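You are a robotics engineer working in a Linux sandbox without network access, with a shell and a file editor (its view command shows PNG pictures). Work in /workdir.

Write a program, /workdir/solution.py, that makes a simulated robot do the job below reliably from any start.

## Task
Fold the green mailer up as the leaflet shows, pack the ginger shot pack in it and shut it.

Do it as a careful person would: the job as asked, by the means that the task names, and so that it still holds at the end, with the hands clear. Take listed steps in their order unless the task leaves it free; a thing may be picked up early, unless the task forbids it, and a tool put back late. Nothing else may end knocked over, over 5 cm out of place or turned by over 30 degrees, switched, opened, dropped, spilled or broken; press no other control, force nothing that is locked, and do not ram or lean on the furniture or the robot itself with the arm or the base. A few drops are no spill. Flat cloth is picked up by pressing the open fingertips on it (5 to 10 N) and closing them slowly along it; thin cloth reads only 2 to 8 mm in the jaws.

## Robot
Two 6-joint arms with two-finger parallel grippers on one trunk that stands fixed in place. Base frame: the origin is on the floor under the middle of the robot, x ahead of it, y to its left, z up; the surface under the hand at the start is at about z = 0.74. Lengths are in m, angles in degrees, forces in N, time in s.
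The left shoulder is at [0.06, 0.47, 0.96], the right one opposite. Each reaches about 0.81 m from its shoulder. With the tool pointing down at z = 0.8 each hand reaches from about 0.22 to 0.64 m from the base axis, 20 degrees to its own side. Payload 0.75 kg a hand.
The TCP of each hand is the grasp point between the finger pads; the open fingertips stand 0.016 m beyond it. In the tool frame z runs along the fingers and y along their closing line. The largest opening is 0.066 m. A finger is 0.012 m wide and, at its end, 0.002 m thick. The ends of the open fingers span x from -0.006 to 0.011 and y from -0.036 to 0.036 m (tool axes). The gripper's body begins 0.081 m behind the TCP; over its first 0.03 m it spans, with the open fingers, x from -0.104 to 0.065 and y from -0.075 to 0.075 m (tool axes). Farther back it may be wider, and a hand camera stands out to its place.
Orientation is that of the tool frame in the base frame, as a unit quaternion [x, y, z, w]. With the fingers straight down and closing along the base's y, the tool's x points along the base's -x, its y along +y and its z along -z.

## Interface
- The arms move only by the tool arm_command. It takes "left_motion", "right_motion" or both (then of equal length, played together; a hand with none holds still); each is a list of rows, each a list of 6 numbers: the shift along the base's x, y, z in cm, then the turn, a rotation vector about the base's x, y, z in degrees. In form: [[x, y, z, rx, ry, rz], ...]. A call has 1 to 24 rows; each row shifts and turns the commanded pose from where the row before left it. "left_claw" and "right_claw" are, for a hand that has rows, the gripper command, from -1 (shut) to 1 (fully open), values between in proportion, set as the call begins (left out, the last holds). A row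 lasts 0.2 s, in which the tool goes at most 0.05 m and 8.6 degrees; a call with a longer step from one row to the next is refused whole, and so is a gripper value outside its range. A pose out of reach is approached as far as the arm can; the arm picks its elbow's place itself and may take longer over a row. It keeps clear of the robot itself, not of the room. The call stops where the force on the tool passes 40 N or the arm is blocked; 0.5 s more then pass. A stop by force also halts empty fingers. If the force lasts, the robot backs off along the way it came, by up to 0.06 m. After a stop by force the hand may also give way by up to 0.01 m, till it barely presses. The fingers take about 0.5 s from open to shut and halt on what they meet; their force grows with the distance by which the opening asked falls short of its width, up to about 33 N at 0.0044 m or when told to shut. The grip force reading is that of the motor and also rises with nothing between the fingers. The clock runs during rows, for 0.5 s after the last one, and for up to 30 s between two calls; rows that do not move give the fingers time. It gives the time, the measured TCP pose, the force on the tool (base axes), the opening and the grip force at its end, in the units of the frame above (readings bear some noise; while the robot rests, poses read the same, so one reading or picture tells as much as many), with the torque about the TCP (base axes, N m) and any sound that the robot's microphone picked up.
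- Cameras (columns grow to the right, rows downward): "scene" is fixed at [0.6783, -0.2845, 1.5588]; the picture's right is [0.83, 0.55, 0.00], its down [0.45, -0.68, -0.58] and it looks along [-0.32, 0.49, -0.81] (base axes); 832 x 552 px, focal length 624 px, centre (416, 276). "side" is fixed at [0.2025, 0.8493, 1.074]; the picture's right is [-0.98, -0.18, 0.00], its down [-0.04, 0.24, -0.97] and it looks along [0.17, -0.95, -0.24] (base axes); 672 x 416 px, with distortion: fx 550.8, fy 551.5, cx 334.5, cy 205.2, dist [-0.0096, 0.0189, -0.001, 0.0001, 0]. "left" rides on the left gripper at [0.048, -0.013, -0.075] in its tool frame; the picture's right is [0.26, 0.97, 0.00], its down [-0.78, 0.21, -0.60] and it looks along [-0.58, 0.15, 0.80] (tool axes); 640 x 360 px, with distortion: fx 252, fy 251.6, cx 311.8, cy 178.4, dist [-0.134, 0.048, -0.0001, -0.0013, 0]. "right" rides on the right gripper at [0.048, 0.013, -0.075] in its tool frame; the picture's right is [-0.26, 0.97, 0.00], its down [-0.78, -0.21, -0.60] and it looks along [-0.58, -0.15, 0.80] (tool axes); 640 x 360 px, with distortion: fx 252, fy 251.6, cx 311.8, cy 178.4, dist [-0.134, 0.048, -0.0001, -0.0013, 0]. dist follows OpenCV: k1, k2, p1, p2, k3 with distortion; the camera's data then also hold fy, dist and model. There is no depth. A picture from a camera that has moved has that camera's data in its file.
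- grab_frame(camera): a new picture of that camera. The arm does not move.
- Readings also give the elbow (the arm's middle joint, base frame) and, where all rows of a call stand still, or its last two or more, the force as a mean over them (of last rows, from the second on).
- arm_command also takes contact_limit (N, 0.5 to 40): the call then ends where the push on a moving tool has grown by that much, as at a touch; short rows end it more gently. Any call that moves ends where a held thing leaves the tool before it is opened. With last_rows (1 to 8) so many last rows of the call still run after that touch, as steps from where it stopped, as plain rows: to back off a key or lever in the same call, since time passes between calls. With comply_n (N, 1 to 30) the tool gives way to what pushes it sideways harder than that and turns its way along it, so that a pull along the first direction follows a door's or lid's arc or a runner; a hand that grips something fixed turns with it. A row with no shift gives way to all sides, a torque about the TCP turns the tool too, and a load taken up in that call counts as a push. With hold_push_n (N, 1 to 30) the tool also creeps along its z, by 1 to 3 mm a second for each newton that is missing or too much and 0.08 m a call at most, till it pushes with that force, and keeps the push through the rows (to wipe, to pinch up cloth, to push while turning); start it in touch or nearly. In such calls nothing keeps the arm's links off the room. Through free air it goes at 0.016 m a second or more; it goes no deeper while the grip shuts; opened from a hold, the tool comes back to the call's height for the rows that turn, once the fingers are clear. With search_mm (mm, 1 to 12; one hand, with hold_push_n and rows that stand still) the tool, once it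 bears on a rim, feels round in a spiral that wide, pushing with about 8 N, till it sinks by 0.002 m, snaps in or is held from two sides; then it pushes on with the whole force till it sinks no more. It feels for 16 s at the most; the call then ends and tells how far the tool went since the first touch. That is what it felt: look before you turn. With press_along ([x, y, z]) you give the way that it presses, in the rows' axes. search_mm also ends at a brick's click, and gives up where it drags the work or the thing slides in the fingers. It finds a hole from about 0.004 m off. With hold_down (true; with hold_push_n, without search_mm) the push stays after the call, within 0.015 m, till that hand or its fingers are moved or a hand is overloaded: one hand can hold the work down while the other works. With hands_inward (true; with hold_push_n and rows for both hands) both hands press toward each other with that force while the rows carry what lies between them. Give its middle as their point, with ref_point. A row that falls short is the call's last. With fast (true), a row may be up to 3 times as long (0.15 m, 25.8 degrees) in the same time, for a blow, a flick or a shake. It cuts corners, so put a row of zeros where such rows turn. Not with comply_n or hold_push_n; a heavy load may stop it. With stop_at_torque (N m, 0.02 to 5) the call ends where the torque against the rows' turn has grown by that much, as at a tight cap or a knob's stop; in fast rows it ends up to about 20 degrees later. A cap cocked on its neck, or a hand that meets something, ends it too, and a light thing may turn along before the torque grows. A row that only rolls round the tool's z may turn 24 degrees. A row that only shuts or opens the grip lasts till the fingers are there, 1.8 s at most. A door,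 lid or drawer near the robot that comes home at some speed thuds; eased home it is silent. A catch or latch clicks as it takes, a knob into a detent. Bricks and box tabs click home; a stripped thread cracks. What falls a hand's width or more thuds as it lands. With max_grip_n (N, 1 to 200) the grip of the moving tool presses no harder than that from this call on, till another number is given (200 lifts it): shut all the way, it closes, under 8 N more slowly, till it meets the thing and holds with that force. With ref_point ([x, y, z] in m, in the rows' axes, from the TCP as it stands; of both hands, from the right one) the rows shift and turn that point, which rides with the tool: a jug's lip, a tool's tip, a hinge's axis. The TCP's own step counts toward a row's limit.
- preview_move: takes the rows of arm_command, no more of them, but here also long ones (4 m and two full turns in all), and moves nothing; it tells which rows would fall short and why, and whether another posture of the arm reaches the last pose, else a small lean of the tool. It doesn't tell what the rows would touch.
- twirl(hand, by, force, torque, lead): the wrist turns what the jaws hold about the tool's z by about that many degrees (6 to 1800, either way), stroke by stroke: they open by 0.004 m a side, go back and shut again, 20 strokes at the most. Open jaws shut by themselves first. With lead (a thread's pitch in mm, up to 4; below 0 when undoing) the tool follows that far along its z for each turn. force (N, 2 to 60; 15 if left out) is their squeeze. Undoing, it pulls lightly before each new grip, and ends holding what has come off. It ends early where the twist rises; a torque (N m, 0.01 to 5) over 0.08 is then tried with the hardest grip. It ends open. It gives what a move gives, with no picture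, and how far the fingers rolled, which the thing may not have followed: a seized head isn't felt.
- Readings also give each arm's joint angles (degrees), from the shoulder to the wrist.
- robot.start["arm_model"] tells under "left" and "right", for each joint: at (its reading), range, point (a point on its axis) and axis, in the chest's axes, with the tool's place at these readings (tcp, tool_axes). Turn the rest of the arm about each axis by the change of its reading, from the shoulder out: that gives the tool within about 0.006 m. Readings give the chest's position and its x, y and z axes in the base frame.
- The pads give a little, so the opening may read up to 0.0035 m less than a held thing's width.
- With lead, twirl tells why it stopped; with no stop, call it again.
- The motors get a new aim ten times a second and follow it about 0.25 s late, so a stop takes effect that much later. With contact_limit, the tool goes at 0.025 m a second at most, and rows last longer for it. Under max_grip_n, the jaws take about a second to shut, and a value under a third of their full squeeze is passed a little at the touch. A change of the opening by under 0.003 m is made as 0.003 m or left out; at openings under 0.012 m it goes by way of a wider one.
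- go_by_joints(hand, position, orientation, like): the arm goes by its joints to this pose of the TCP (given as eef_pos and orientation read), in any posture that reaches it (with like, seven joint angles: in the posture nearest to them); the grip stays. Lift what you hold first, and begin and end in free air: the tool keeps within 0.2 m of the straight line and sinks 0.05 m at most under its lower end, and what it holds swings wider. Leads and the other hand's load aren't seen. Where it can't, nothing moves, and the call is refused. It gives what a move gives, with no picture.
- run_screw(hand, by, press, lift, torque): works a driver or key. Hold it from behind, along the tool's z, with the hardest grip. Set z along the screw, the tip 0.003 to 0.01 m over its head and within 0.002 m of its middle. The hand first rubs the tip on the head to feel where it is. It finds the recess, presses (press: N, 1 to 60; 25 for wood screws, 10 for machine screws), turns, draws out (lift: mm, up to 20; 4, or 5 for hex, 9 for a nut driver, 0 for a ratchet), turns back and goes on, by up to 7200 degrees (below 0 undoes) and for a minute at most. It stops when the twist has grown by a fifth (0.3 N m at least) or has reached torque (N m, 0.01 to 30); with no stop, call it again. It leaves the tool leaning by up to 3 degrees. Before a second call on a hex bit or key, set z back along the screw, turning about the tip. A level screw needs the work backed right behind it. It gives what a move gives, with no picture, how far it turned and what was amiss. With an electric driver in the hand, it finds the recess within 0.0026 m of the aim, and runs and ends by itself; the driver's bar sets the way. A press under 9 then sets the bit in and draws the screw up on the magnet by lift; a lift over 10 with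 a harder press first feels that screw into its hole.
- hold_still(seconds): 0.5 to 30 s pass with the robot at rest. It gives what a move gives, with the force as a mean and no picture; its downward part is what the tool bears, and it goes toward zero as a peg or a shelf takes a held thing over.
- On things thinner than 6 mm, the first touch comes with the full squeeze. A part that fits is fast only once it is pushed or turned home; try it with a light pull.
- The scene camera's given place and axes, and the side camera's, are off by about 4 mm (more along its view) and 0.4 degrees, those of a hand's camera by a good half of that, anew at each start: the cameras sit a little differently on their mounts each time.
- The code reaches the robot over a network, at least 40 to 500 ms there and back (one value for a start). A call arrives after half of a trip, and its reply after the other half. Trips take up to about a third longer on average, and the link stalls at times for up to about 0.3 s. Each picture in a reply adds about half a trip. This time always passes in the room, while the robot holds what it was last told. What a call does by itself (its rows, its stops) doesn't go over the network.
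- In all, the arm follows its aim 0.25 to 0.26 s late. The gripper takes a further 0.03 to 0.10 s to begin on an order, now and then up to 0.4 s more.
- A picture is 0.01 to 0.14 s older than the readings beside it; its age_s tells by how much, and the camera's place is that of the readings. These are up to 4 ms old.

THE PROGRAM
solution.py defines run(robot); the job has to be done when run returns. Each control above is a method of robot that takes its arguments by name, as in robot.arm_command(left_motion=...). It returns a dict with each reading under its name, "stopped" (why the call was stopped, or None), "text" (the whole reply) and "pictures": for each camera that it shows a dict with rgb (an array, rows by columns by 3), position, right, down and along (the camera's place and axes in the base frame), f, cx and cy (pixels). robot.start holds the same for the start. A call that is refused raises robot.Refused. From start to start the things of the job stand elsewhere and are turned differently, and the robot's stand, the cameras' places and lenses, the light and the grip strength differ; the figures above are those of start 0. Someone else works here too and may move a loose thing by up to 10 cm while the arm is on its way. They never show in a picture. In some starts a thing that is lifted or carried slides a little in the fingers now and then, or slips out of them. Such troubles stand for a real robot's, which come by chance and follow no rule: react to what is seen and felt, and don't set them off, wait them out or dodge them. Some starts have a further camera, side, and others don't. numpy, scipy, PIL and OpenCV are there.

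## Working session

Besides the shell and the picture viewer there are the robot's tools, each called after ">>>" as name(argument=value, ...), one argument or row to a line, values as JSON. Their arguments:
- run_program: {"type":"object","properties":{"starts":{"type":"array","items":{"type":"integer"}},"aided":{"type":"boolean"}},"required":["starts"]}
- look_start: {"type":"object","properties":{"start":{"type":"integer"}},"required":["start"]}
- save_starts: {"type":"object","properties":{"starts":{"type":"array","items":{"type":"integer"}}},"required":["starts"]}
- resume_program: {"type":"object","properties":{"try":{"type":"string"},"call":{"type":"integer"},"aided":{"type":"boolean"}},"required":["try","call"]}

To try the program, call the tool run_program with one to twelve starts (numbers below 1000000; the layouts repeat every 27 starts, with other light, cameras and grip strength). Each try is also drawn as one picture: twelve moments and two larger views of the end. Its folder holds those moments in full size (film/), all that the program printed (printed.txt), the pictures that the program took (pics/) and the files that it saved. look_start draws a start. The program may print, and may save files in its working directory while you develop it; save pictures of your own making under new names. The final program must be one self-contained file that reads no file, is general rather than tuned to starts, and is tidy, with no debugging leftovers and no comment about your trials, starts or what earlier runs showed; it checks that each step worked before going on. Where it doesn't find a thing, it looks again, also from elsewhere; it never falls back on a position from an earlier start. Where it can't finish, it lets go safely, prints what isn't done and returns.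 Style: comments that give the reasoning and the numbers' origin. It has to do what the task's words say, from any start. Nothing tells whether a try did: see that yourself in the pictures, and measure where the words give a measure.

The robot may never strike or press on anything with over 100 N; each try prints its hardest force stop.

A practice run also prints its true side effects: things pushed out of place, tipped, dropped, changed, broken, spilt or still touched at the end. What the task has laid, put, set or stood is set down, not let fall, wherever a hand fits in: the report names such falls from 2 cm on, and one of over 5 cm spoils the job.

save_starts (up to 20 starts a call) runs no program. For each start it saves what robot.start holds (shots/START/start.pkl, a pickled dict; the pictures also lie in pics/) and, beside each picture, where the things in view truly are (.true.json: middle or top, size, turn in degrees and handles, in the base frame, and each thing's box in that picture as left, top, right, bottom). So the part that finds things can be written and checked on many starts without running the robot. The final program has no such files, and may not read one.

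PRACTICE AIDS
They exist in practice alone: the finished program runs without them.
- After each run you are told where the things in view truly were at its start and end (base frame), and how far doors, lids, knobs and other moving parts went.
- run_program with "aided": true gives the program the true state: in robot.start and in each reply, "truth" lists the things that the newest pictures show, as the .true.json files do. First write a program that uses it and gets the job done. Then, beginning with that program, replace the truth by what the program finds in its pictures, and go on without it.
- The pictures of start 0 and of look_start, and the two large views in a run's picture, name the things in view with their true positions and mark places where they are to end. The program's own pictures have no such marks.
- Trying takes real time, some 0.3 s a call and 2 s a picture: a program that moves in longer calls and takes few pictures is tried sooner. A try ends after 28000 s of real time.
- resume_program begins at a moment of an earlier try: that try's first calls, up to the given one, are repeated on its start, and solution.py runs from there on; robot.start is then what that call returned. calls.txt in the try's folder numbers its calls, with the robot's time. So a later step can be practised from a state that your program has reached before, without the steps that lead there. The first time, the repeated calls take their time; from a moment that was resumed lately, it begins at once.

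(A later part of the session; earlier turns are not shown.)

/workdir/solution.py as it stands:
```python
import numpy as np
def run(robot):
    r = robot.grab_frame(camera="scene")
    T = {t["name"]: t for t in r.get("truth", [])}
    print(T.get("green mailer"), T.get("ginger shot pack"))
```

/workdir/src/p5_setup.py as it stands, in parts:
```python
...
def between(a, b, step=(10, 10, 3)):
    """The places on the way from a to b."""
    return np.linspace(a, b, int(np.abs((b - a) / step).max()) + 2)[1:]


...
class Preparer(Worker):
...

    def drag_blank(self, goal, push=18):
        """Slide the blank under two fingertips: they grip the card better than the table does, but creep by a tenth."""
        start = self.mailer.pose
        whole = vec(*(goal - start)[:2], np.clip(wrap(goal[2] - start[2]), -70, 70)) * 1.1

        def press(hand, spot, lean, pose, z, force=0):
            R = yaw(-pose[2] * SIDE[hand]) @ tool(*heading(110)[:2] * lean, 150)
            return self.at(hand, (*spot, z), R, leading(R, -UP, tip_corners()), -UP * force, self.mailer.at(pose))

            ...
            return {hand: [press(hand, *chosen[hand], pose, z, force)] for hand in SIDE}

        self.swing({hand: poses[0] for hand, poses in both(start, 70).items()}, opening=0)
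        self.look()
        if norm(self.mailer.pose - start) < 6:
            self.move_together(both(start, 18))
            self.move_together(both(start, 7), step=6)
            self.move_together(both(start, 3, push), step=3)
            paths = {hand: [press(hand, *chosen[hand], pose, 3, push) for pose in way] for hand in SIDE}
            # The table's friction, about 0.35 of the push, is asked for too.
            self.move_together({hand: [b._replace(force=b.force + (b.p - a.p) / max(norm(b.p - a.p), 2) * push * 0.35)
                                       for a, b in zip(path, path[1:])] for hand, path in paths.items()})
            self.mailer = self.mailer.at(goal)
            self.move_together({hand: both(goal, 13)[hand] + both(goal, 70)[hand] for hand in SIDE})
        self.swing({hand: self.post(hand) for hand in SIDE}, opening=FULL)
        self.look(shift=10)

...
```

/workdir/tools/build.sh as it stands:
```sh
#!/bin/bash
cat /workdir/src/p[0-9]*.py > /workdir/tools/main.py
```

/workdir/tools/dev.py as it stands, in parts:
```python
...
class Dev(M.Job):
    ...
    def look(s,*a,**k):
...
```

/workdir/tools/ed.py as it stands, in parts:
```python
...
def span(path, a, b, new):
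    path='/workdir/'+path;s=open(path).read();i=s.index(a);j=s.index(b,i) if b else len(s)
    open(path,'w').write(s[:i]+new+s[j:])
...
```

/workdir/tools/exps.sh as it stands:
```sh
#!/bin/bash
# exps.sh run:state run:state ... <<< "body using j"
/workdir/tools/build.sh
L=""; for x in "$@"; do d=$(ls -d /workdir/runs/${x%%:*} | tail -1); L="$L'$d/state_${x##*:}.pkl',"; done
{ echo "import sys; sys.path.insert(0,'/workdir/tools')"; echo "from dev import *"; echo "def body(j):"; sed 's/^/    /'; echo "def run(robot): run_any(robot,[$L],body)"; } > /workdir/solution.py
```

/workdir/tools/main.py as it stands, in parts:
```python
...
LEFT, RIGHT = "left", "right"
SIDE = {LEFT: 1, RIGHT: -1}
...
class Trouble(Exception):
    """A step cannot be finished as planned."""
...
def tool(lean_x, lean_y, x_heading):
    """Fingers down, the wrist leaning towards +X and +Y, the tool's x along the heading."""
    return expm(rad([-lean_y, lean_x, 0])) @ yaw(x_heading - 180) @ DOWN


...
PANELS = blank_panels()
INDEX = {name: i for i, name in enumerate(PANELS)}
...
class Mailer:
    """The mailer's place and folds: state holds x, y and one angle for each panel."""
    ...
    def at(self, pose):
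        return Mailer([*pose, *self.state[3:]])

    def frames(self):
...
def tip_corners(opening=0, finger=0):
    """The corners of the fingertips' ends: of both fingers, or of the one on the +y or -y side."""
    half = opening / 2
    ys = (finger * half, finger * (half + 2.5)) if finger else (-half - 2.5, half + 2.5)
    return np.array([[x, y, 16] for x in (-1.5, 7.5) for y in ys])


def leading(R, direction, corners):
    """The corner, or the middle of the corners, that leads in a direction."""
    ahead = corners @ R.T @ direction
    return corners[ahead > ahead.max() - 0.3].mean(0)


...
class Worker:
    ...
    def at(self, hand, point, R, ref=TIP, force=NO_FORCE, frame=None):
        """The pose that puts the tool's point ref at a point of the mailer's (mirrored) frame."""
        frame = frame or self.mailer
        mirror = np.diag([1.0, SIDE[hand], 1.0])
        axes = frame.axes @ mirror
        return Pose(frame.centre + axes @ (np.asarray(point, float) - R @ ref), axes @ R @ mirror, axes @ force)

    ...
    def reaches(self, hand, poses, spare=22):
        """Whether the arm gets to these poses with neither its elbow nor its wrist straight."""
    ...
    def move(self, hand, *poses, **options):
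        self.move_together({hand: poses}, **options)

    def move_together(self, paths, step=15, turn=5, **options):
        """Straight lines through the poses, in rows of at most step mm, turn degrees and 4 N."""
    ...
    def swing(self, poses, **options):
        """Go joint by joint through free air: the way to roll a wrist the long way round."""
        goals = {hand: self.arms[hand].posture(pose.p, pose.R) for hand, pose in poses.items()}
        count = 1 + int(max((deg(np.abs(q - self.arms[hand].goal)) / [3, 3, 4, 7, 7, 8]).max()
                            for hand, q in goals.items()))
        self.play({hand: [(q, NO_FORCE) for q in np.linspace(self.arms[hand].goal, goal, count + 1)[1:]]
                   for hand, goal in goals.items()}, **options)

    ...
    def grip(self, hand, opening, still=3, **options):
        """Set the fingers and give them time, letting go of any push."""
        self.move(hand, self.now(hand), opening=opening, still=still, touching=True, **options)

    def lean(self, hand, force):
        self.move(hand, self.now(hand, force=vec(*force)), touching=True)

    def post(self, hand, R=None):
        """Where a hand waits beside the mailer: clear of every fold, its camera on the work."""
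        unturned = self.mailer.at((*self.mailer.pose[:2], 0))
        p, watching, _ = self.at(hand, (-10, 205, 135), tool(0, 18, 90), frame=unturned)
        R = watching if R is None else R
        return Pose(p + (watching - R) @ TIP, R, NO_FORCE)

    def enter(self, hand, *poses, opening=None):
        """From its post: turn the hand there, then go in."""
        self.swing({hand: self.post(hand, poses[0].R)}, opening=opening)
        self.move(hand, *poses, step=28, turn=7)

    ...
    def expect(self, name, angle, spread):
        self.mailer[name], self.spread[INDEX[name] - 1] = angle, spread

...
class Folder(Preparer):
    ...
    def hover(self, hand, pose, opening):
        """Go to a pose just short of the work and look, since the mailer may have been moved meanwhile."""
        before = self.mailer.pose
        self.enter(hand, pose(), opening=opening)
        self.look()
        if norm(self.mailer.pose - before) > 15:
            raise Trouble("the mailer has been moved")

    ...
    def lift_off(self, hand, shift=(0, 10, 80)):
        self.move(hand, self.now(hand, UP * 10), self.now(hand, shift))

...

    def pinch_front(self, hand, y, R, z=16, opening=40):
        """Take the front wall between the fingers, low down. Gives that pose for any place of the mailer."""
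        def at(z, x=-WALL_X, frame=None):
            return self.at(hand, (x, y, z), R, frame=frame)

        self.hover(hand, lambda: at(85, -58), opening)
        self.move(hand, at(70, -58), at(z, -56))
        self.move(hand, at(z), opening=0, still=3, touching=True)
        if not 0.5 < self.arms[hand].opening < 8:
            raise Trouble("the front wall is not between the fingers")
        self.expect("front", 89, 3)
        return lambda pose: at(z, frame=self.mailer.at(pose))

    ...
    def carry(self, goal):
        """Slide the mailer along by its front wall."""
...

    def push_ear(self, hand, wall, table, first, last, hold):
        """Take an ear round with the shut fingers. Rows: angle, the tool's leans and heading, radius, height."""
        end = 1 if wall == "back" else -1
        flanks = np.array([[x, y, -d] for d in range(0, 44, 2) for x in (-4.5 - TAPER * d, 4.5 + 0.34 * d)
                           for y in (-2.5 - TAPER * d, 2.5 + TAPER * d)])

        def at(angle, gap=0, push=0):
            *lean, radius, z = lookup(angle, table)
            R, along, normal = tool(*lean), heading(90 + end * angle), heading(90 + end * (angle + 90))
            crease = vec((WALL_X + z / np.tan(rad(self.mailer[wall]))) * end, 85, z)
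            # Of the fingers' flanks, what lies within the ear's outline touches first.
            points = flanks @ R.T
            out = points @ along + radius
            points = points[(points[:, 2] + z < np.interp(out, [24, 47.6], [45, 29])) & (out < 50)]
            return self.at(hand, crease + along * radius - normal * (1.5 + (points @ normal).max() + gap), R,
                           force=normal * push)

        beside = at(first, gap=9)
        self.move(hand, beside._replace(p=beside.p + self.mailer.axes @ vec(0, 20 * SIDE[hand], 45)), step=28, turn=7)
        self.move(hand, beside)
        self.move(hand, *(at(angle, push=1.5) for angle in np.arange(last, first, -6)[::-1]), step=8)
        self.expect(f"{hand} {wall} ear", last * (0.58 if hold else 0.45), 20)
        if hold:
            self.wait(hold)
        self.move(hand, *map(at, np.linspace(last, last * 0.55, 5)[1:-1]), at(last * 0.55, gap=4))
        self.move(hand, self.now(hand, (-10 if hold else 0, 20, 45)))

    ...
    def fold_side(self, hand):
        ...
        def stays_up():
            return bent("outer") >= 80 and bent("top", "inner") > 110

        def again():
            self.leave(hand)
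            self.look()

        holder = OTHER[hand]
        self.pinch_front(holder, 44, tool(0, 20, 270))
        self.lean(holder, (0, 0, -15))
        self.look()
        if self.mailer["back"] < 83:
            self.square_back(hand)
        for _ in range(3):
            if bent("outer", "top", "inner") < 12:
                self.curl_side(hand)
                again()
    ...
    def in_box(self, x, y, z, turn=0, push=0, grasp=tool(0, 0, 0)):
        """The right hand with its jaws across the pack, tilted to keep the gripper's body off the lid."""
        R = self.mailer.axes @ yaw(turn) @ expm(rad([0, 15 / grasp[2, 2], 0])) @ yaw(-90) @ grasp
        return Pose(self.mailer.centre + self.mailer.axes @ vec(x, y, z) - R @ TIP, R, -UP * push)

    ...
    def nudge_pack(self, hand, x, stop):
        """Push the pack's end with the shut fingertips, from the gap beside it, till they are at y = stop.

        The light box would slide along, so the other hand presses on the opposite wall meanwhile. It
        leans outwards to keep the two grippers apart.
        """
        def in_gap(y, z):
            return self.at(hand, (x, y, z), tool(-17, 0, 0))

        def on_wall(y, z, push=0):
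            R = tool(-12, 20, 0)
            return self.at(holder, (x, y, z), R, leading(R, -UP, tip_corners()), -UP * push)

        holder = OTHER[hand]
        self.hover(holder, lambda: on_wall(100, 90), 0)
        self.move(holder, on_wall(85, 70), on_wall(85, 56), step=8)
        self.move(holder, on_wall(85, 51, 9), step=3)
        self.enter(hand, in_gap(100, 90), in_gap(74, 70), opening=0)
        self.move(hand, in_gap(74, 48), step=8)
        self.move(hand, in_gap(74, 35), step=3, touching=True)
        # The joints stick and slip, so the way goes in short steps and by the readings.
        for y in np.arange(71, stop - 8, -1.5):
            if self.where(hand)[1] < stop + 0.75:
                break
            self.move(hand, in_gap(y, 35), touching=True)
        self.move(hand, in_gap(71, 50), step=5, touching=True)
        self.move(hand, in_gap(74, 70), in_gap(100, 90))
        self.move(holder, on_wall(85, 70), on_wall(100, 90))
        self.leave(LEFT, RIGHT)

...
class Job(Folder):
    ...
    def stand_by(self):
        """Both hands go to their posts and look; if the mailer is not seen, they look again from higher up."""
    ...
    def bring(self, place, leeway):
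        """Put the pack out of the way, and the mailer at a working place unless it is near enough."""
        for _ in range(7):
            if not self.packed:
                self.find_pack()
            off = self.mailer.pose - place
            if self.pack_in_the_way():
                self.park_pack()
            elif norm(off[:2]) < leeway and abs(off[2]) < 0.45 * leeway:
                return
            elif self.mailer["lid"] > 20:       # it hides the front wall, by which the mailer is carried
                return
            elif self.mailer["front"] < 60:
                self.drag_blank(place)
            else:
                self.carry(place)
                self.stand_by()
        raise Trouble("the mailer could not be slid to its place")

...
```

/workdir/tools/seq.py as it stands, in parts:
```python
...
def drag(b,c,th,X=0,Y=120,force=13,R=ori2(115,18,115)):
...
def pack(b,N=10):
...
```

>>> resume_program(
  try="102_start456",
  call=532,
  aided=true,
)

```text
start 456: the program ran to its end; ended at 954 s after 1 calls; force stops 0; side effects: gift shots is still touched; gift front is still touched; gift does not stay where it was left; picture: runs/109_start456/film.png
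truly, at the start (base frame, m): green mailer middle [0.367, 0.115, 0.741], turned -74.0 degrees; ginger shot pack middle [0.508, -0.115, 0.758], turned 46.0 degrees; green mailer inside top [0.371, 0.116, 0.743], turned -74.0 degrees; green mailer left wall top middle [0.33, 0.25, 0.741], turned to 0.0 degrees (shut 90.0, open 0.0); green mailer left back ear middle [0.411, 0.239, 0.741], turned to 0.0 degrees (shut 90.0, open 0.0); green mailer left inner wall middle [0.322, 0.276, 0.741], turned to 0.0 degrees (shut 90.0, open 0.0); green mailer left outer wall middle [0.337, 0.223, 0.741], turned to -0.0 degrees (shut 90.0, open 0.0); green mailer right front ear middle [0.323, -0.009, 0.741], turned to -0.0 degrees (shut 90.0, open 0.0); green mailer right inner wall middle [0.412, -0.046, 0.741], turned to 0.0 degrees (shut 90.0, open 0.0); green mailer right wall top middle [0.405, -0.02, 0.741], turned to 0.0 degrees (shut 90.0, open 0.0); green mailer right outer wall middle [0.397, 0.007, 0.741], turned to 0.0 degrees (shut 90.0, open 0.0); green mailer left lid wing middle [0.489, 0.247, 0.741], turned to 0.0 degrees (shut 90.0, open 0.0); green mailer left front ear middle [0.266, 0.198, 0.741], turned to -0.0 degrees (shut 90.0, open 0.0); green mailer back wall middle [0.441, 0.136, 0.741], turned to -0.0 degrees (shut 90.0, open 0.0); green mailer right back ear middle [0.468, 0.032, 0.741], turned to 0.0 degrees (shut 90.0, open 0.0); green mailer lid middle [0.513, 0.156, 0.741], turned to -0.0 degrees (shut 90.0, open 0.0)
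truly, at the end (base frame, m): green mailer middle [0.345, -0.006, 0.743], turned -92.0 degrees; ginger shot pack middle [0.357, -0.006, 0.771], turned 90.0 degrees; green mailer inside top [0.349, -0.006, 0.744], turned -92.0 degrees; green mailer back wall middle [0.397, -0.008, 0.768], turned to 89.4 degrees (shut 90.0, open 0.0); green mailer front wall middle [0.292, -0.004, 0.765], turned to 89.8 degrees (shut 90.0, open 0.0); green mailer lid middle [0.396, -0.008, 0.843], turned to 0.1 degrees (shut 90.0, open 0.0); green mailer left inner wall middle [0.348, 0.075, 0.767], turned to 85.4 degrees (shut 90.0, open 0.0); green mailer left wall top middle [0.348, 0.079, 0.79], turned to 93.8 degrees (shut 90.0, open 0.0); green mailer right inner wall middle [0.342, -0.088, 0.767], turned to 84.5 degrees (shut 90.0, open 0.0); green mailer right wall top middle [0.341, -0.091, 0.79], turned to 94.6 degrees (shut 90.0, open 0.0); green mailer left back ear middle [0.378, 0.078, 0.766], turned to 89.4 degrees (shut 90.0, open 0.0); green mailer left outer wall middle [0.348, 0.082, 0.767], turned to 89.4 degrees (shut 90.0, open 0.0); green mailer right back ear middle [0.372, -0.092, 0.766], turned to 89.4 degrees (shut 90.0, open 0.0); green mailer right outer wall middle [0.341, -0.095, 0.767], turned to 89.4 degrees (shut 90.0, open 0.0); green mailer right front ear middle [0.312, -0.09, 0.765], turned to 89.4 degrees (shut 90.0, open 0.0); green mailer left lid wing middle [0.4, 0.086, 0.844], turned to 1.2 degrees (shut 90.0, open 0.0)
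truly, parts that move: green mailer left wall top turns from 90 (shut) to 0 (open) degrees: 0 at the start, 0 to 93.8 on the way, 93.8 at the end; green mailer left back ear turns from 90 (shut) to 0 (open) degrees: 0 at the start, 0 to 89.4 on the way, 89.4 at the end; green mailer left inner wall turns from 90 (shut) to 0 (open) degrees: 0 at the start, 0 to 85.4 on the way, 85.4 at the end; green mailer left outer wall turns from 90 (shut) to 0 (open) degrees: -0 at the start, -0 to 89.4 on the way, 89.4 at the end; green mailer right front ear turns from 90 (shut) to 0 (open) degrees: -0 at the start, -0 to 89.4 on the way, 89.4 at the end; green mailer right inner wall turns from 90 (shut) to 0 (open) degrees: 0 at the start, 0 to 84.5 on the way, 84.5 at the end; green mailer right wall top turns from 90 (shut) to 0 (open) degrees: 0 at the start, 0 to 94.6 on the way, 94.6 at the end; green mailer right outer wall turns from 90 (shut) to 0 (open) degrees: 0 at the start, 0 to 89.4 on the way, 89.4 at the end
{'name': 'green mailer', 'centre': [0.345, -0.006, 0.743], 'size': [0.176, 0.105, 0.003], 'yaw': -92.0, 'tilt': 1, 'foot_top_z': [0.74, 0.745]} {'name': 'ginger shot pack', 'centre': [0.357, -0.006, 0.771], 'size': [0.125, 0.054, 0.036], 'yaw': 90.0, 'tilt': 17, 'foot_top_z': [0.746, 0.796]}
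```

```bash
cd /workdir; cp tools/final_102.py solution.py; sed -n 1,75p src/p2_arm.py; grep -n "def fingers" -A14 src/p2_arm.py; grep -n "def find_pack" -B22 -A36 src/p3_vision.py; cat tools/ed.py
```

```text
# ---------------------------------------------------------------- the arms

# The gripper in tool axes: the middle of the shut fingertips' end, and how fast a finger
# thickens behind it (24 degrees).
TIP = vec(3, 0, 16)
TAPER = 0.44
FULL = 66
# The corners of its body's underside: the rail of the jaws, the camera before it, the motor behind it.
BODY = np.array([(x, y, z) for xs, half, z in (((-40, -5, 30), 77, -68), ((63,), 25, -72), ((-115, -80), 25, -95))
                 for x in xs for y in np.linspace(-half, half, 5)])


def tip_corners(opening=0, finger=0):
    """The corners of the fingertips' ends: of both fingers, or of the one on the +y or -y side."""
    half = opening / 2
    ys = (finger * half, finger * (half + 2.5)) if finger else (-half - 2.5, half + 2.5)
    return np.array([[x, y, 16] for x in (-1.5, 7.5) for y in ys])


def leading(R, direction, corners):
    """The corner, or the middle of the corners, that leads in a direction."""
    ahead = corners @ R.T @ direction
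    return corners[ahead > ahead.max() - 0.3].mean(0)


class Arm:
    """An arm's kinematics, where its hand truly is, and what to command to get it there.

    Two errors are kept apart. The hand is not where the motors read it: calibration holds
    offsets of the joints, of the camera on its mount and of the arm's base. And the readings
    trail the command by sag and friction: a Kalman filter learns that from every free move.
    """

    JOINTS = [0, 1, 3, 4, 5, 6]                       # the third of the seven readings is fixed
    STIFFNESS = vec(160, 290, 290, 90, 140, 40) * 1e3   # N mm per radian, measured by pressing
    GEAR_LOSS = vec(0.2, 0.65, 0.25, 0.2, 0.2, 0.2)     # friction as a share of a joint's load
    MASSES = vec(0, 0.8, 0.35, 0.4, 0.15, 0.65)
    BASE_PIVOT = vec(350, 0, 800)
    # How large calibration's parts may be: joints, mount (shift, turn), base (shift, turn).
    SPREAD = np.repeat([0.05, 0.05, 3, 0.005, 10, 0.02], 3)

    def __init__(self, start, hand):
        model = start["arm_model"][hand]
        chest, axes = np.array(start["chest position"]), np.array(start["chest axes"]).T
        self.hand = hand
        self.q0 = rad(np.array(model["at"])[self.JOINTS])
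        self.limits = rad(np.array(model["range"])[self.JOINTS])
        self.points = (np.array(model["point"])[self.JOINTS] @ axes.T + chest) * 1000
        self.axes = np.array(model["axis"])[self.JOINTS] @ axes.T
        self.axes /= norm(self.axes, axis=1)[:, None]
        self.p0 = (axes @ model["tcp"] + chest) * 1000
        self.R0 = nearest_rotation(axes @ np.array(model["tool_axes"]).T)
        self.calibration = np.zeros(18)
        self.claw = FULL        # the opening last asked for
        self.trail = []         # the postures and openings since the hand was last clear of the work
        # Filter state: where the robot's commanded pose lies from our running sum of the rows (6),
        # and for each joint its sag per N m, its friction band and a slowly drifting rest.
        self.x = np.r_[np.zeros(6), rad([0, .2, .1, .9, .6, .6]), rad([.12, .27, .2, .12, .2, .2]), np.zeros(6)]
        self.P = np.diag(np.r_[np.zeros(6), rad([.001, .05, .15, .5, .5, .5]),
                               rad([.03, .15, .1, .05, .08, .08]), rad([.05] * 6)] ** 2)
        self.read(start)
        self.restart()

    def chain(self, q):
        """The TCP's position and axes, and a point on each joint's axis with that axis."""
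        R, t = np.eye(3), np.zeros(3)
        points, axes = np.empty((6, 3)), np.empty((6, 3))
        for i in range(6):
            points[i], axes[i] = R @ self.points[i] + t, R @ self.axes[i]
            R = R @ expm(self.axes[i] * (q[i] - self.q0[i]))
            t = points[i] - R @ self.points[i]
        return R @ self.p0 + t, R @ self.R0, points, axes

    def fk(self, q):
        return self.chain(q)[:2]
93:    def fingers(self):
94-        """The corners of each finger as the motors read it, from three sections traced in its camera."""
95-        p, R = self.fk(self.q)
96-        corners = np.array([(x, y, z) for z, xs, thick in ((17, (-3, 9), 4), (-38, (-25, 23), 29), (-56, (-45, 16), 34))
97-                            for x in xs for y in (self.opening / 2 - 1.5, self.opening / 2 + thick)])
98-        return [corners * (1, side, 1) @ R.T + p for side in (-1, 1)]
99-
100-    def solve(self, p, R, seed):
101-        """The readings, near the seed, at which the hand truly has this pose."""
102-        c = self.calibration
103-        base = expm(c[15:])
104-        p, R = base.T @ (p - c[12:15] - self.BASE_PIVOT) + self.BASE_PIVOT, base.T @ R
105-        q, weight = seed + c[:6], np.repeat([1, 300], 3)
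106-        for _ in range(30):
107-            p1, R1, J = self.jacobian(q)
236-def pack_corners(pose):
237-    return pack_points(200) @ yaw(pose[2]).T + vec(*pose[:2], 0)
238-
239-
240-def pack_shown(views, pose):
241-    """The share of the pack's outline that yellow fills in the best view, less wood's share in the worst.
242-
243-    It is 0.5 to 0.75 where the pack is seen whole, and under 0.3 for a sliver or another yellow thing.
244-    """
245-    shares = [(0, 0)]
246-    for view in views:
247-        mask = view.hull(pack_corners(pose))
248-        if mask.sum() > 300:
249-            area = cv2.contourArea(cv2.convexHull(view.project(pack_corners(pose))[0].astype(np.float32)))
250-            shares.append((view.yellow[mask].sum() / area, view.wood[mask].sum() / area))
251-    return np.max(shares, 0) @ (1, -1)
252-
253-
254-def same_place(a, b):
255-    return norm(a[:2] - b[:2]) < 30 and abs(wrap(a[2] - b[2], 180)) < 15
256-
257-
258:def find_pack(views, middle, extent):
259-    """The pack's (x, y, heading) and how well it shows there: a coarse search, then its outline is moved to fit."""
260-    points = pack_points(20)
261-
262-    def score(shifts, turn):
263-        placed = shifts[:, None] + points @ yaw(turn).T
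264-        return sum((2 * view.sample(view.yellow, placed).astype(int) - view.sample(view.wood, placed)).sum(1)
265-                   for view in views)
266-
267-    def overlap(pose):
268-        return sum(view.pack[view.hull(pack_corners(pose))].sum() for view in views)
269-
270-    pose = search(score, (*middle, 0), (*extent, 90), (16, 16, 15), rounds=2)
271-    best = overlap(pose)
272-    for step in (6, 6, 6, 3, 3, 3, 1.5, 1.5, 0.7, 0.7):
273-        # Along, across, round its middle and round either end.
274-        for along, across, turn in np.array([(1, 0, 0), (0, 1, 0), (0, 0, 1), (0, 0.5, 0.5), (0, 0.5, -0.5)]) * step:
275-            move = yaw(pose[2]) @ vec(along, across, turn)
276-            for moved in (pose + move, pose - move):
277-                best, pose = max((best, pose), (overlap(moved), moved), key=lambda pair: pair[0])
278-    return pose, pack_shown(views, pose)
279-
280-
281-Sample = namedtuple("Sample", "view blank position axes whiten")
282-
283-
284-class Calibration:
285-    """Finds the errors of the arms and of the scene camera from pictures of the flat blank.
286-
287-    Each picture tells where its camera is relative to the blank. The blank's place is unknown
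288-    too, once for each place where it has lain.
289-    """
290-
291-    SCENE_SPREAD = np.repeat([5, 0.008], 3)
292-    SLOP = np.repeat([0.5, 0.003], 3)       # what the arms' error model leaves unexplained
293-
294-    def __init__(self, arms):
def sub(path, old, new, count=1):
    path='/workdir/'+path;s=open(path).read()
    assert s.count(old)>=1,(path,old)
    open(path,'w').write(s.replace(old,new,count))
def span(path, a, b, new):
    path='/workdir/'+path;s=open(path).read();i=s.index(a);j=s.index(b,i) if b else len(s)
    open(path,'w').write(s[:i]+new+s[j:])
G,A,V,W,S,F,J=('src/'+n+'.py' for n in('p1_geometry','p2_arm','p3_vision','p4_worker','p5_setup','p6_folds','p7_job'))
```

```bash
cd /workdir; cat > /tmp/cl.py <<'E'
import sys;sys.path.insert(0,'/workdir/tools')
from main import *
import main as M
from scipy.spatial import ConvexHull
def dense(m):
    R,t=m.frames();out={}
    for n,P in PANELS.items():
        o=np.array(P.outline,np.float32);lo,hi=o.min(0),o.max(0)
        g=np.array([(x,y) for x in np.arange(lo[0],hi[0]+1,2) for y in np.arange(lo[1],hi[1]+1,2) if cv2.pointPolygonTest(o,(float(x),float(y)),False)>=0])
        i=INDEX[n];out[n]=np.c_[g,np.full(len(g),1.45)]@R[i].T+t[i]
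    return out
def box(wings,tuck):
    m=Mailer().at((0,0,0))
    for n in ["front","back"]+[f"{h} {p}" for h in SIDE for p in("outer","top","inner","front ear","back ear")]: m[n]=90
    for h in SIDE: m[h+' wing']=wings
    m['tuck']=tuck;return m
def hulls(op):
    c=lambda s:np.array([(x,y*s,z) for z,xs,th in((16,(-1.5,7.5),2.5),(-38,(-25,23),27),(-56,(-45,16),32)) for x in xs for y in(op/2,op/2+th)])
    body=np.array([(x,y,z) for x in(-40,30) for y in(-77,77) for z in(-68,-100)]);cam=np.array([(x,y,z) for x in(30,65) for y in(-30,30) for z in(-72,-110)]);mot=np.array([(x,y,z) for x in(-115,-40) for y in(-25,25) for z in(-95,-130)])
    return {'f1':c(1),'f2':c(-1),'body':body,'cam':cam,'mot':mot}
def clear(m,p,R,op,names=('lid','tuck','left wing','right wing')):
    D=dense(m);res=[]
    for k,h in hulls(op).items():
        eq=ConvexHull(h@R.T+p).equations
        for n in names: res.append(((D[n]@eq[:,:3].T+eq[:,3]).max(1).min(),k,n))
    return min(res)
class W(Folder):
    def __init__(s,m): s.mailer=m
for wings,tuck in((0,0),(102,0),(102,64)):
    m=box(wings,tuck);w=W(m);print(wings,tuck)
    for x in(-20,-30,-38):
        print(' see',x,[f'{a:.0f} {b} {c}' for a,b,c in(clear(m,*w.in_box(x,y,100)[:2],66) for y in(-150,-100,-70,-35))])
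    for x,lean in((5,-17),(0,-17),(-5,-17),(-5,-24),(-10,-24),(-10,-30)):
        print(' push',x,lean,[f'{a:.0f} {b} {c}' for a,b,c in(clear(m,*w.at(LEFT,(x,y,z),tool(lean,0,0))[:2],0) for y,z in((100,90),(74,70),(74,35),(60,35)))],
          'hold',[f'{a:.0f} {b} {c}' for a,b,c in(clear(m,*w.at(LEFT,(x,y,z),tool(lean+5,20,0))[:2],0) for y,z in((100,90),(85,51)))])
E
python3 /tmp/cl.py
```

```text
0 0
 see -20 ['34 f2 tuck', '17 body tuck', '17 body tuck', '17 body tuck']
 see -30 ['37 body tuck', '25 body tuck', '25 body tuck', '25 body tuck']
 see -38 ['37 body tuck', '31 body tuck', '31 body tuck', '31 body tuck']
 push 5 -17 ['11 cam tuck', '11 cam tuck', '11 cam lid', '11 cam lid'] hold ['27 cam tuck', '10 cam lid']
 push 0 -17 ['15 cam tuck', '15 cam tuck', '15 cam lid', '15 cam lid'] hold ['27 cam tuck', '11 cam lid']
 push -5 -17 ['19 cam tuck', '19 cam tuck', '19 cam left wing', '19 cam left wing'] hold ['27 cam tuck', '14 cam lid']
 push -5 -24 ['28 cam tuck', '28 cam tuck', '28 cam left wing', '28 cam left wing'] hold ['32 cam tuck', '23 cam lid']
 push -10 -24 ['32 cam tuck', '32 cam tuck', '32 cam left wing', '32 cam left wing'] hold ['33 cam tuck', '27 cam lid']
 push -10 -30 ['39 cam tuck', '39 cam tuck', '39 cam lid', '39 cam lid'] hold ['41 cam tuck', '35 cam lid']
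102 0
 see -20 ['34 f2 tuck', '10 f2 right wing', '-2 f2 right wing', '17 body tuck']
 see -30 ['37 body tuck', '14 f2 right wing', '7 f2 right wing', '24 f2 right wing']
 see -38 ['37 body tuck', '19 f2 right wing', '15 f2 right wing', '25 f2 right wing']
 push 5 -17 ['11 f1 left wing', '6 f1 left wing', '-1 cam left wing', '-1 cam left wing'] hold ['23 f2 left wing', '9 f1 left wing']
 push 0 -17 ['12 f1 left wing', '11 f1 left wing', '1 cam left wing', '1 cam left wing'] hold ['23 f2 left wing', '10 f1 left wing']
 push -5 -17 ['17 f1 left wing', '16 f1 left wing', '2 cam left wing', '2 cam left wing'] hold ['25 f1 left wing', '13 f1 left wing']
 push -5 -24 ['20 f1 left wing', '19 f1 left wing', '10 cam left wing', '10 cam left wing'] hold ['25 f2 left wing', '19 f1 left wing']
 push -10 -24 ['23 f1 left wing', '24 f1 left wing', '12 cam left wing', '12 cam left wing'] hold ['26 f2 left wing', '24 f1 left wing']
 push -10 -30 ['25 f1 left wing', '26 f1 left wing', '19 cam left wing', '19 cam left wing'] hold ['26 f2 left wing', '28 f2 left wing']
102 64
 see -20 ['37 body tuck', '-2 f2 tuck', '-7 f2 tuck', '-7 f2 tuck']
 see -30 ['37 body tuck', '5 f2 tuck', '3 f2 tuck', '3 f2 tuck']
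 see -38 ['38 body tuck', '12 f2 tuck', '11 f2 tuck', '11 f2 tuck']
 push 5 -17 ['11 f1 left wing', '-3 cam tuck', '-6 cam tuck', '-6 cam tuck'] hold ['23 f2 left wing', '7 body tuck']
 push 0 -17 ['12 f1 left wing', '-2 cam tuck', '-4 cam tuck', '-4 cam tuck'] hold ['23 f2 left wing', '10 f1 left wing']
 push -5 -17 ['17 f1 left wing', '-0 cam tuck', '-2 cam tuck', '-2 cam tuck'] hold ['25 f1 left wing', '13 f1 left wing']
 push -5 -24 ['20 f1 left wing', '7 cam tuck', '10 cam left wing', '10 cam left wing'] hold ['25 f2 left wing', '15 cam tuck']
 push -10 -24 ['23 f1 left wing', '9 cam tuck', '12 cam left wing', '12 cam left wing'] hold ['26 f2 left wing', '16 cam tuck']
 push -10 -30 ['25 f1 left wing', '16 cam tuck', '19 cam left wing', '19 cam left wing'] hold ['26 f2 left wing', '19 cam tuck']
```

```bash
cd /workdir; for s in 297 322 302 310; do echo $s $(grep "^== \(8\|9\|10\|11\) " runs/084_start$s/log.txt | cut -d' ' -f2,4); done; tools/exps.sh 084_start297:9 084_start322:9 084_start302:9 084_start310:9 <<'E'
j.look(shift=8)
for d in ((-18,-10,-4),(0,0,0),(5,20,5),(0,0,0),(20,-8,0),(0,0,0)):
    j.p('GO',d);j.carry(FOR_LID+d);j.stand_by()
E
```

```text
297 8 507 9 531 10 560 11 593
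322 8 532 9 555 10 584 11 617
302 8 512 9 536 10 565 11 598
310 8 536 9 560 10 589 11 622
```

>>> resume_program(
  try="084_start297",
  call=531,
  aided=true,
)

```text
start 297: the program ran to its end; ended at 1105 s after 102 calls; force stops 0; side effects: none; picture: runs/110_start297/film.png
truly, at the start (base frame, m): green mailer middle [0.283, 0.094, 0.741], turned -70.0 degrees; ginger shot pack middle [0.393, -0.127, 0.758], turned 5.0 degrees; green mailer inside top [0.287, 0.096, 0.743], turned -70.0 degrees; green mailer back wall middle [0.355, 0.121, 0.741], turned to -0.0 degrees (shut 90.0, open 0.0); green mailer left back ear middle [0.316, 0.221, 0.741], turned to 0.0 degrees (shut 90.0, open 0.0); green mailer left outer wall middle [0.244, 0.2, 0.741], turned to -0.0 degrees (shut 90.0, open 0.0); green mailer right front ear middle [0.25, -0.032, 0.741], turned to -0.0 degrees (shut 90.0, open 0.0); green mailer right wall top middle [0.332, -0.037, 0.741], turned to 0.0 degrees (shut 90.0, open 0.0); green mailer lid middle [0.425, 0.147, 0.741], turned to -0.0 degrees (shut 90.0, open 0.0); green mailer right inner wall middle [0.341, -0.062, 0.741], turned to 0.0 degrees (shut 90.0, open 0.0); green mailer right outer wall middle [0.322, -0.011, 0.741], turned to 0.0 degrees (shut 90.0, open 0.0); green mailer left wall top middle [0.234, 0.226, 0.741], turned to 0.0 degrees (shut 90.0, open 0.0); green mailer left lid wing middle [0.393, 0.236, 0.741], turned to 0.0 degrees (shut 90.0, open 0.0); green mailer front wall middle [0.211, 0.068, 0.741], turned to 0.0 degrees (shut 90.0, open 0.0); green mailer left inner wall middle [0.225, 0.251, 0.741], turned to 0.0 degrees (shut 90.0, open 0.0); green mailer left front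 ear middle [0.175, 0.169, 0.741], turned to -0.0 degrees (shut 90.0, open 0.0)
truly, at the end (base frame, m): green mailer middle [0.357, -0.007, 0.741], turned -91.0 degrees; ginger shot pack middle [0.356, -0.021, 0.761], turned 81.0 degrees; green mailer inside top [0.361, -0.007, 0.743], turned -91.0 degrees; kale wad middle [0.381, -0.25, 0.764], turned -85.0 degrees; green mailer right lid wing middle [0.409, -0.102, 0.842], turned to 1.3 degrees (shut 90.0, open 0.0); green mailer left lid wing middle [0.412, 0.086, 0.842], turned to 1.1 degrees (shut 90.0, open 0.0); pineapple cube middle [0.31, -0.275, 0.764], turned -111.0 degrees; green mailer right wall top middle [0.355, -0.092, 0.79], turned to 82.9 degrees (shut 90.0, open 0.0); kale wad middle [0.377, -0.307, 0.764], turned -98.0 degrees; green mailer left wall top middle [0.358, 0.078, 0.79], turned to 88.7 degrees (shut 90.0, open 0.0); green mailer right outer wall middle [0.355, -0.096, 0.766], turned to 89.4 degrees (shut 90.0, open 0.0); green mailer right front ear middle [0.325, -0.092, 0.764], turned to 89.4 degrees (shut 90.0, open 0.0); green mailer right inner wall middle [0.355, -0.089, 0.767], turned to 96.2 degrees (shut 90.0, open 0.0); green mailer left outer wall middle [0.358, 0.081, 0.766], turned to 89.4 degrees (shut 90.0, open 0.0); green mailer right back ear middle [0.385, -0.093, 0.764], turned to 89.4 degrees (shut 90.0, open 0.0); green mailer left front ear middle [0.328, 0.078, 0.764], turned to 89.4 degrees (shut 90.0, open 0.0)
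truly, parts that move: green mailer back wall turns from 90 (shut) to 0 (open) degrees: -0 at the start, -0 to 144.6 on the way, 89.5 at the end; green mailer left back ear turns from 90 (shut) to 0 (open) degrees: 0 at the start, -19.2 to 149.1 on the way, 89.4 at the end; green mailer left outer wall turns from 90 (shut) to 0 (open) degrees: -0 at the start, -0 to 90.6 on the way, 89.4 at the end; green mailer right front ear turns from 90 (shut) to 0 (open) degrees: -0 at the start, -13.5 to 149.2 on the way, 89.4 at the end; green mailer right wall top turns from 90 (shut) to 0 (open) degrees: 0 at the start, -0.2 to 98.9 on the way, 82.9 at the end; green mailer lid turns from 90 (shut) to 0 (open) degrees: -0 at the start, -2 to 13.5 on the way, -1.2 at the end; green mailer right inner wall turns from 90 (shut) to 0 (open) degrees: 0 at the start, 0 to 98.8 on the way, 96.2 at the end; green mailer right outer wall turns from 90 (shut) to 0 (open) degrees: 0 at the start, -0.1 to 90.6 on the way, 89.4 at the end
```

```bash
cd /workdir; d=$(ls -d runs/* | tail -1); echo $d; grep -v "^\. " $d/log.txt | cut -c1-170 | head -80
```

```text
runs/110_start297
L 534  357,2,-0 err -0.7,-1.5,0.5 doubt 0.022 Rtop=90/83 Rinner=89/96
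GO (-18, -10, -4)
  536 enter:906 r(-8,206,135) e(1,1,0) w24/0 | -1,-1,0 front=90 back=90 Lbe=89 Lfe=89 Louter=89 Ltop=89 Linner=90 Rbe=89 Rfe=89 Router=89 Rtop=83 Rinner=96
L 540 pinch_front:1493 362,1,0 err -5.6,-0.7,-0.1 doubt 0.014 Rtop=90/83 Rinner=89/96
  541 pinch_front:1494 r(-57,42,30) e(-1,-2,-0) w24/0 | -6,-1,-0
  542 pinch_front:1495 r(-54,44,30) e(-2,-0,-0) w2/29 | 1,-3,-0 pack(4,-3,25,-2,t4)
  543 carry:1516 r(-51,45,29) e(1,1,-1) w2/29 | 4,-4,-1 pack(3,-3,26,-3,t5)
  545 release_front:1503 r(-52,45,30) e(1,0,-0) w24/0 | 2,-4,-1 pack(6,-4,21,-2,t0)
L 552 stand_by:2004 340,-11,-4 err -0.9,-1.1,0.4 doubt 0.019 Rtop=90/83 Rinner=89/96
GO (0, 0, 0)
  554 enter:906 r(6,206,134) e(0,0,-1) w24/0 | -1,-1,0
L 558 pinch_front:1493 345,-15,-4 err -6.1,2.1,0.3 doubt 0.010 Rtop=90/83 Rinner=89/96
  559 pinch_front:1494 r(-56,44,31) e(-0,-0,1) w24/0 | -6,2,0
  560 pinch_front:1495 r(-54,43,31) e(-2,-1,1) w3/29 | 0,2,-0 pack(4,-4,24,-3,t4)
  561 carry:1516 r(-54,44,31) e(-1,-0,1) w2/28 | 1,1,-2 pack(4,-4,25,-3,t4)
  563 release_front:1503 r(-53,43,30) e(-0,-1,-0) w24/0 | 0,1,-1 pack(5,-4,21,-3,t0)
L 569 stand_by:2004 356,4,-1 err -1.0,-1.3,0.2 doubt 0.018 Rtop=90/83 Rinner=89/96
GO (5, 20, 5)
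  570 enter:906 r(-9,206,133) e(-1,0,-2) w24/0 | -1,-1,0
L 574 pinch_front:1493 360,3,-0 err -5.0,-0.4,-0.3 doubt 0.011 Rtop=90/83 Rinner=89/96
  575 pinch_front:1494 r(-56,44,31) e(0,0,1) w24/0 | -5,-0,-0
  576 pinch_front:1495 r(-56,45,29) e(-3,1,-1) w2/29 | -1,-1,-1 pack(5,-6,25,-5,t4)
  577 carry:1516 r(-54,45,30) e(-1,1,-0) w2/29 | 2,-1,-2 pack(5,-6,25,-4,t4)
  579 release_front:1503 r(-53,45,29) e(-1,1,-1) w24/0 | 0,-2,-1 pack(6,-6,21,-5,t0)
L 585 stand_by:2004 362,22,5 err -1.2,-1.6,0.2 doubt 0.024 Rtop=90/83 Rinner=89/96
GO (0, 0, 0)
  586 enter:906 r(-28,202,135) e(-1,-1,-0) w24/0 | -1,-2,0
L 590 pinch_front:1493 366,22,5 err -5.3,-1.0,-0.2 doubt 0.017 Rtop=90/83 Rinner=89/96
  591 pinch_front:1494 r(-57,44,31) e(-1,-0,1) w24/0 | -5,-1,-0
  592 pinch_front:1495 r(-55,43,30) e(-2,-1,-0) w3/29 | 0,-1,-1 pack(6,-6,25,-6,t4)
  593 carry:1516 r(-53,43,30) e(-0,-0,-0) w2/30 | 3,-1,-2 pack(5,-6,25,-5,t4)
  595 release_front:1503 r(-53,44,30) e(-0,-0,-0) w24/0 | 1,-2,-1 pack(6,-7,21,-5,t0)
L 601 stand_by:2004 357,2,-1 err -0.8,-1.1,0.3 doubt 0.019 Rtop=90/83 Rinner=89/96
GO (20, -8, 0)
  602 enter:906 r(-8,206,134) e(-0,1,-1) w24/0 | -1,-1,0
L 606 pinch_front:1493 361,1,-0 err -5.0,-0.2,-0.2 doubt 0.015 Router=87/89 Rtop=90/83 Rinner=89/96
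  607 pinch_front:1494 r(-56,43,32) e(0,-1,2) w24/0 | -5,-0,-0
  608 pinch_front:1495 r(-55,43,30) e(-3,-1,0) w2/29 | -0,-1,-2 pack(5,-8,25,-6,t4)
  609 carry:1516 r(-55,43,30) e(-3,-1,0) w2/29 | 0,-1,-2 pack(5,-8,25,-6,t4)
  611 release_front:1503 r(-53,43,30) e(-0,-1,-0) w24/0 | -0,-1,-1 pack(6,-7,21,-7,t0)
L 617 stand_by:2004 376,-6,-0 err -1.0,-1.4,0.3 doubt 0.018 Louter=92/89 Rtop=90/83 Rinner=89/96
GO (0, 0, 0)
L 622 pinch_front:1493 380,-7,-0 err -5.6,-0.0,0.1 doubt 0.013 Louter=93/89 Router=86/89 Rtop=90/83 Rinner=89/96
  623 pinch_front:1494 r(-55,44,30) e(1,0,0) w24/0 | -6,-0,0
  624 pinch_front:1495 r(-54,43,29) e(-1,-1,-1) w2/29 | 1,-0,-1 pack(-3,-13,24,-8,t4)
  625 carry:1516 r(-51,45,29) e(1,0,-1) w2/29 | 5,-1,-2 pack(-3,-14,25,-8,t5)
  627 release_front:1503 r(-53,44,29) e(-0,0,-1) w24/0 | 3,-1,-2 pack(-0,-14,21,-8,t0)
L 633 stand_by:2004 359,2,-1 err -0.8,-1.4,0.2 doubt 0.018 Louter=93/89 Rtop=90/83 Rinner=89/96
== end call 633 clock 1105 real 174
```

```bash
cd /workdir; python3 - <<'E'
import sys; sys.path.insert(0,'/workdir/tools'); from ed import *
span(F,'    def pinch_front(self','    def push_ear(self','''    def pinch_front(self, hand):
        """Take the front wall between the fingers, low down. Gives that pose for any place of the mailer."""
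        self.hover(hand, lambda: self.at_front(hand, 85, -58), 40)
        self.move(hand, self.at_front(hand, 70, -58), self.at_front(hand, 16, -56))
        self.move(hand, self.at_front(hand, 16), opening=0, still=3, touching=True)
        if not 0.5 < self.arms[hand].opening < 8:
            raise Trouble("the front wall is not between the fingers")
        self.expect("front", 89, 3)

    def release_front(self, hand):
        self.lean(hand, NO_FORCE)
        self.grip(hand, 40)
        self.lift_off(hand, (-8, 20, 75))

    def carry(self, goal):
        """Slide the mailer along by its front wall."""
        ends = [self.at_front(RIGHT, 16, frame=end) for end in (self.mailer, self.mailer.at(goal))]
        hand, front = RIGHT if self.reaches(RIGHT, ends, 10) else LEFT, self.mailer["front"]
        self.pinch_front(hand)
        way = [self.at_front(hand, 16, frame=self.mailer.at(pose))
               for pose in between(self.mailer.pose, goal, (12, 12, 4))]
        self.mailer = self.mailer.at(goal)
        self.move(hand, *way, touching=True)
        self.release_front(hand)
        self.expect("front", front, 4)

    def on_side_wall(self, hand, x, y, z, push=0, frame=None):
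        """The shut fingertips on or over a side wall. They lean away from the lid and from the other hand."""
        R = tool(-12, 20, 0)
        return self.at(hand, (x, y, z), R, leading(R, -UP, tip_corners()), -UP * push, frame)

    def slide_box(self, goal, push=9):
        """Slide the finished box under a fingertip on each side wall. A pinch would tilt it and shift the pack."""
        def both(*points, force=0):
            return {hand: [self.on_side_wall(hand, -12, y, z, force) for y, z in points] for hand in SIDE}

        start = self.mailer.pose
        self.swing({hand: self.post(hand, poses[0].R) for hand, poses in both((100, 90)).items()}, opening=0)
        self.move_together(both((100, 90)), step=28)
        self.look()
        if norm(self.mailer.pose - start) < 15:
            self.move_together(both((85, 70), (85, 56)), step=8)
            self.move_together(both((85, 51), force=push), step=3)
            way = [self.mailer.at(pose) for pose in (self.mailer.pose, *between(self.mailer.pose, goal, (5, 5, 2)))]
            self.drag({hand: [self.on_side_wall(hand, -12, 85, 51, push, frame) for frame in way] for hand in SIDE})
            self.mailer = self.mailer.at(goal)
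            self.move_together(both((85, 56)), step=3, touching=True)
            self.move_together(both((85, 70), (100, 90)))

''')
sub(F,'''    def pinch_front(self, hand):
        """Take the front wall between the fingers, low down. Gives that pose for any place of the mailer."""
''','''    def at_front(self, hand, z, x=-WALL_X, frame=None):
        return self.at(hand, (x, 44, z), tool(0, 20, 270), frame=frame)

    def pinch_front(self, hand):
        """Take the front wall between the fingers, low down."""
''')
sub(F,'self.pinch_front(holder, 44, tool(0, 20, 270))','self.pinch_front(holder)')
span(F,'''        The light box would slide along, so the other''','''        self.enter(hand, in_gap(100, 90)''','''        The light box would slide along, so the other hand presses on the opposite wall meanwhile.
        """
        def in_gap(y, z):
            return self.at(hand, (x, y, z), tool(-17, 0, 0))

        holder = OTHER[hand]
        on_wall = partial(self.on_side_wall, holder, x)
        self.hover(holder, lambda: on_wall(100, 90), 0)
        self.move(holder, on_wall(85, 70), on_wall(85, 56), step=8)
        self.move(holder, on_wall(85, 51, 9), step=3)
''')
span(S,'''            paths = {hand: [press(hand, *chosen[hand], pose, 3, push)''','''            self.mailer = self.mailer.at(goal)
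            self.move_together({hand: both(goal, 13)''','''            self.drag({hand: [press(hand, *chosen[hand], pose, 3, push) for pose in way] for hand in SIDE})
''')
sub(S,'''    def drag_blank(self''','''    def drag(self, paths):
        """Move pressing fingertips along. The table's friction, about 0.35 of the push, is asked for too."""
        def pulling(a, b):
            return b._replace(force=b.force + (b.p - a.p) / max(norm(b.p - a.p), 2) * norm(b.force) * 0.35)

        self.move_together({hand: list(map(pulling, path, path[1:])) for hand, path in paths.items()})

    def drag_blank(self''')
sub(J,'''            elif self.mailer["lid"] > 20:       # it hides the front wall, by which the mailer is carried
                return
            elif self.mailer["front"] < 60:
                self.drag_blank(place)
            else:
                self.carry(place)
                self.stand_by()
''','''            elif self.mailer["lid"] > 20:       # its wings stand over the side walls, where the box is taken
                return
            elif self.mailer["front"] < 60:
                self.drag_blank(place)
            else:
                (self.slide_box if len(self.locked) == 2 else self.carry)(place)
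                self.stand_by()
''')
E
grep -n "pinch_front\|release_front" src/*.py; tools/exps.sh 084_start297:9 084_start322:9 084_start302:9 084_start310:9 084_start297:11 084_start322:11 084_start302:11 084_start310:11 <<'E'
j.look(shift=8)
for d in ((-18,-10,-4),(0,0,0),(5,20,5),(0,0,0),(60,-50,15),(0,0,0)):
    j.p('GO',d);j.slide_box(FOR_LID+d);j.stand_by()
E
```

```text
src/p6_folds.py:204:    def pinch_front(self, hand):
src/p6_folds.py:213:    def release_front(self, hand):
src/p6_folds.py:222:        self.pinch_front(hand)
src/p6_folds.py:227:        self.release_front(hand)
src/p6_folds.py:431:        self.pinch_front(holder)
src/p6_folds.py:466:                self.release_front(holder)
```

>>> resume_program(
  try="084_start297",
  call=531,
  aided=true,
)

```text
start 297: the program ran to its end; ended at 1043 s after 70 calls; force stops 0; side effects: gift right roll is still touched; gift left roll is still touched; picture: runs/111_start297/film.png
truly, at the start (base frame, m): green mailer middle [0.283, 0.094, 0.741], turned -70.0 degrees; ginger shot pack middle [0.393, -0.127, 0.758], turned 5.0 degrees; green mailer inside top [0.287, 0.096, 0.743], turned -70.0 degrees; green mailer back wall middle [0.355, 0.121, 0.741], turned to -0.0 degrees (shut 90.0, open 0.0); green mailer left back ear middle [0.316, 0.221, 0.741], turned to 0.0 degrees (shut 90.0, open 0.0); green mailer left outer wall middle [0.244, 0.2, 0.741], turned to -0.0 degrees (shut 90.0, open 0.0); green mailer right front ear middle [0.25, -0.032, 0.741], turned to -0.0 degrees (shut 90.0, open 0.0); green mailer right wall top middle [0.332, -0.037, 0.741], turned to 0.0 degrees (shut 90.0, open 0.0); green mailer lid middle [0.425, 0.147, 0.741], turned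 to -0.0 degrees (shut 90.0, open 0.0); green mailer right inner wall middle [0.341, -0.062, 0.741], turned to 0.0 degrees (shut 90.0, open 0.0); green mailer right outer wall middle [0.322, -0.011, 0.741], turned to 0.0 degrees (shut 90.0, open 0.0); green mailer left wall top middle [0.234, 0.226, 0.741], turned to 0.0 degrees (shut 90.0, open 0.0); green mailer left lid wing middle [0.393, 0.236, 0.741], turned to 0.0 degrees (shut 90.0, open 0.0); green mailer front wall middle [0.211, 0.068, 0.741], turned to 0.0 degrees (shut 90.0, open 0.0); green mailer left inner wall middle [0.225, 0.251, 0.741], turned to 0.0 degrees (shut 90.0, open 0.0); green mailer left front ear middle [0.175, 0.169, 0.741], turned to -0.0 degrees (shut 90.0, open 0.0)
truly, at the end (base frame, m): green mailer middle [0.354, -0.003, 0.741], turned -88.0 degrees; ginger shot pack middle [0.358, -0.004, 0.761], turned 92.0 degrees; green mailer inside top [0.358, -0.003, 0.743], turned -88.0 degrees; green mailer right wall top middle [0.358, -0.088, 0.79], turned to 83.2 degrees (shut 90.0, open 0.0); green mailer left wall top middle [0.351, 0.082, 0.79], turned to 88.7 degrees (shut 90.0, open 0.0); green mailer right inner wall middle [0.358, -0.085, 0.767], turned to 95.8 degrees (shut 90.0, open 0.0); green mailer left outer wall middle [0.35, 0.085, 0.766], turned to 89.6 degrees (shut 90.0, open 0.0); green mailer right outer wall middle [0.358, -0.092, 0.766], turned to 89.7 degrees (shut 90.0, open 0.0); green mailer left inner wall middle [0.351, 0.078, 0.766], turned to 90.4 degrees (shut 90.0, open 0.0); green mailer left front ear middle [0.321, 0.08, 0.764], turned to 89.5 degrees (shut 90.0, open 0.0); green mailer right front ear middle [0.328, -0.09, 0.764], turned to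 89.5 degrees (shut 90.0, open 0.0); green mailer right back ear middle [0.388, -0.087, 0.764], turned to 89.5 degrees (shut 90.0, open 0.0); green mailer left back ear middle [0.381, 0.083, 0.764], turned to 89.5 degrees (shut 90.0, open 0.0); green mailer right lid wing middle [0.411, -0.095, 0.842], turned to 1.4 degrees (shut 90.0, open 0.0); green mailer left lid wing middle [0.403, 0.093, 0.842], turned to 1.2 degrees (shut 90.0, open 0.0); green mailer front wall middle [0.302, -0.006, 0.765], turned to 89.6 degrees (shut 90.0, open 0.0)
truly, parts that move: green mailer back wall turns from 90 (shut) to 0 (open) degrees: -0 at the start, -0 to 89.5 on the way, 89.5 at the end; green mailer left back ear turns from 90 (shut) to 0 (open) degrees: 0 at the start, 0 to 90 on the way, 89.5 at the end; green mailer left outer wall turns from 90 (shut) to 0 (open) degrees: -0 at the start, -0 to 90.5 on the way, 89.6 at the end; green mailer right front ear turns from 90 (shut) to 0 (open) degrees: -0 at the start, -0 to 90.1 on the way, 89.5 at the end; green mailer right wall top turns from 90 (shut) to 0 (open) degrees: 0 at the start, 0 to 83.2 on the way, 83.2 at the end; green mailer lid turns from 90 (shut) to 0 (open) degrees: -0 at the start, -0.1 to -0 on the way, -0.1 at the end; green mailer right inner wall turns from 90 (shut) to 0 (open) degrees: 0 at the start, 0 to 96.3 on the way, 95.8 at the end; green mailer right outer wall turns from 90 (shut) to 0 (open) degrees: 0 at the start, 0 to 90.6 on the way, 89.7 at the end
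```

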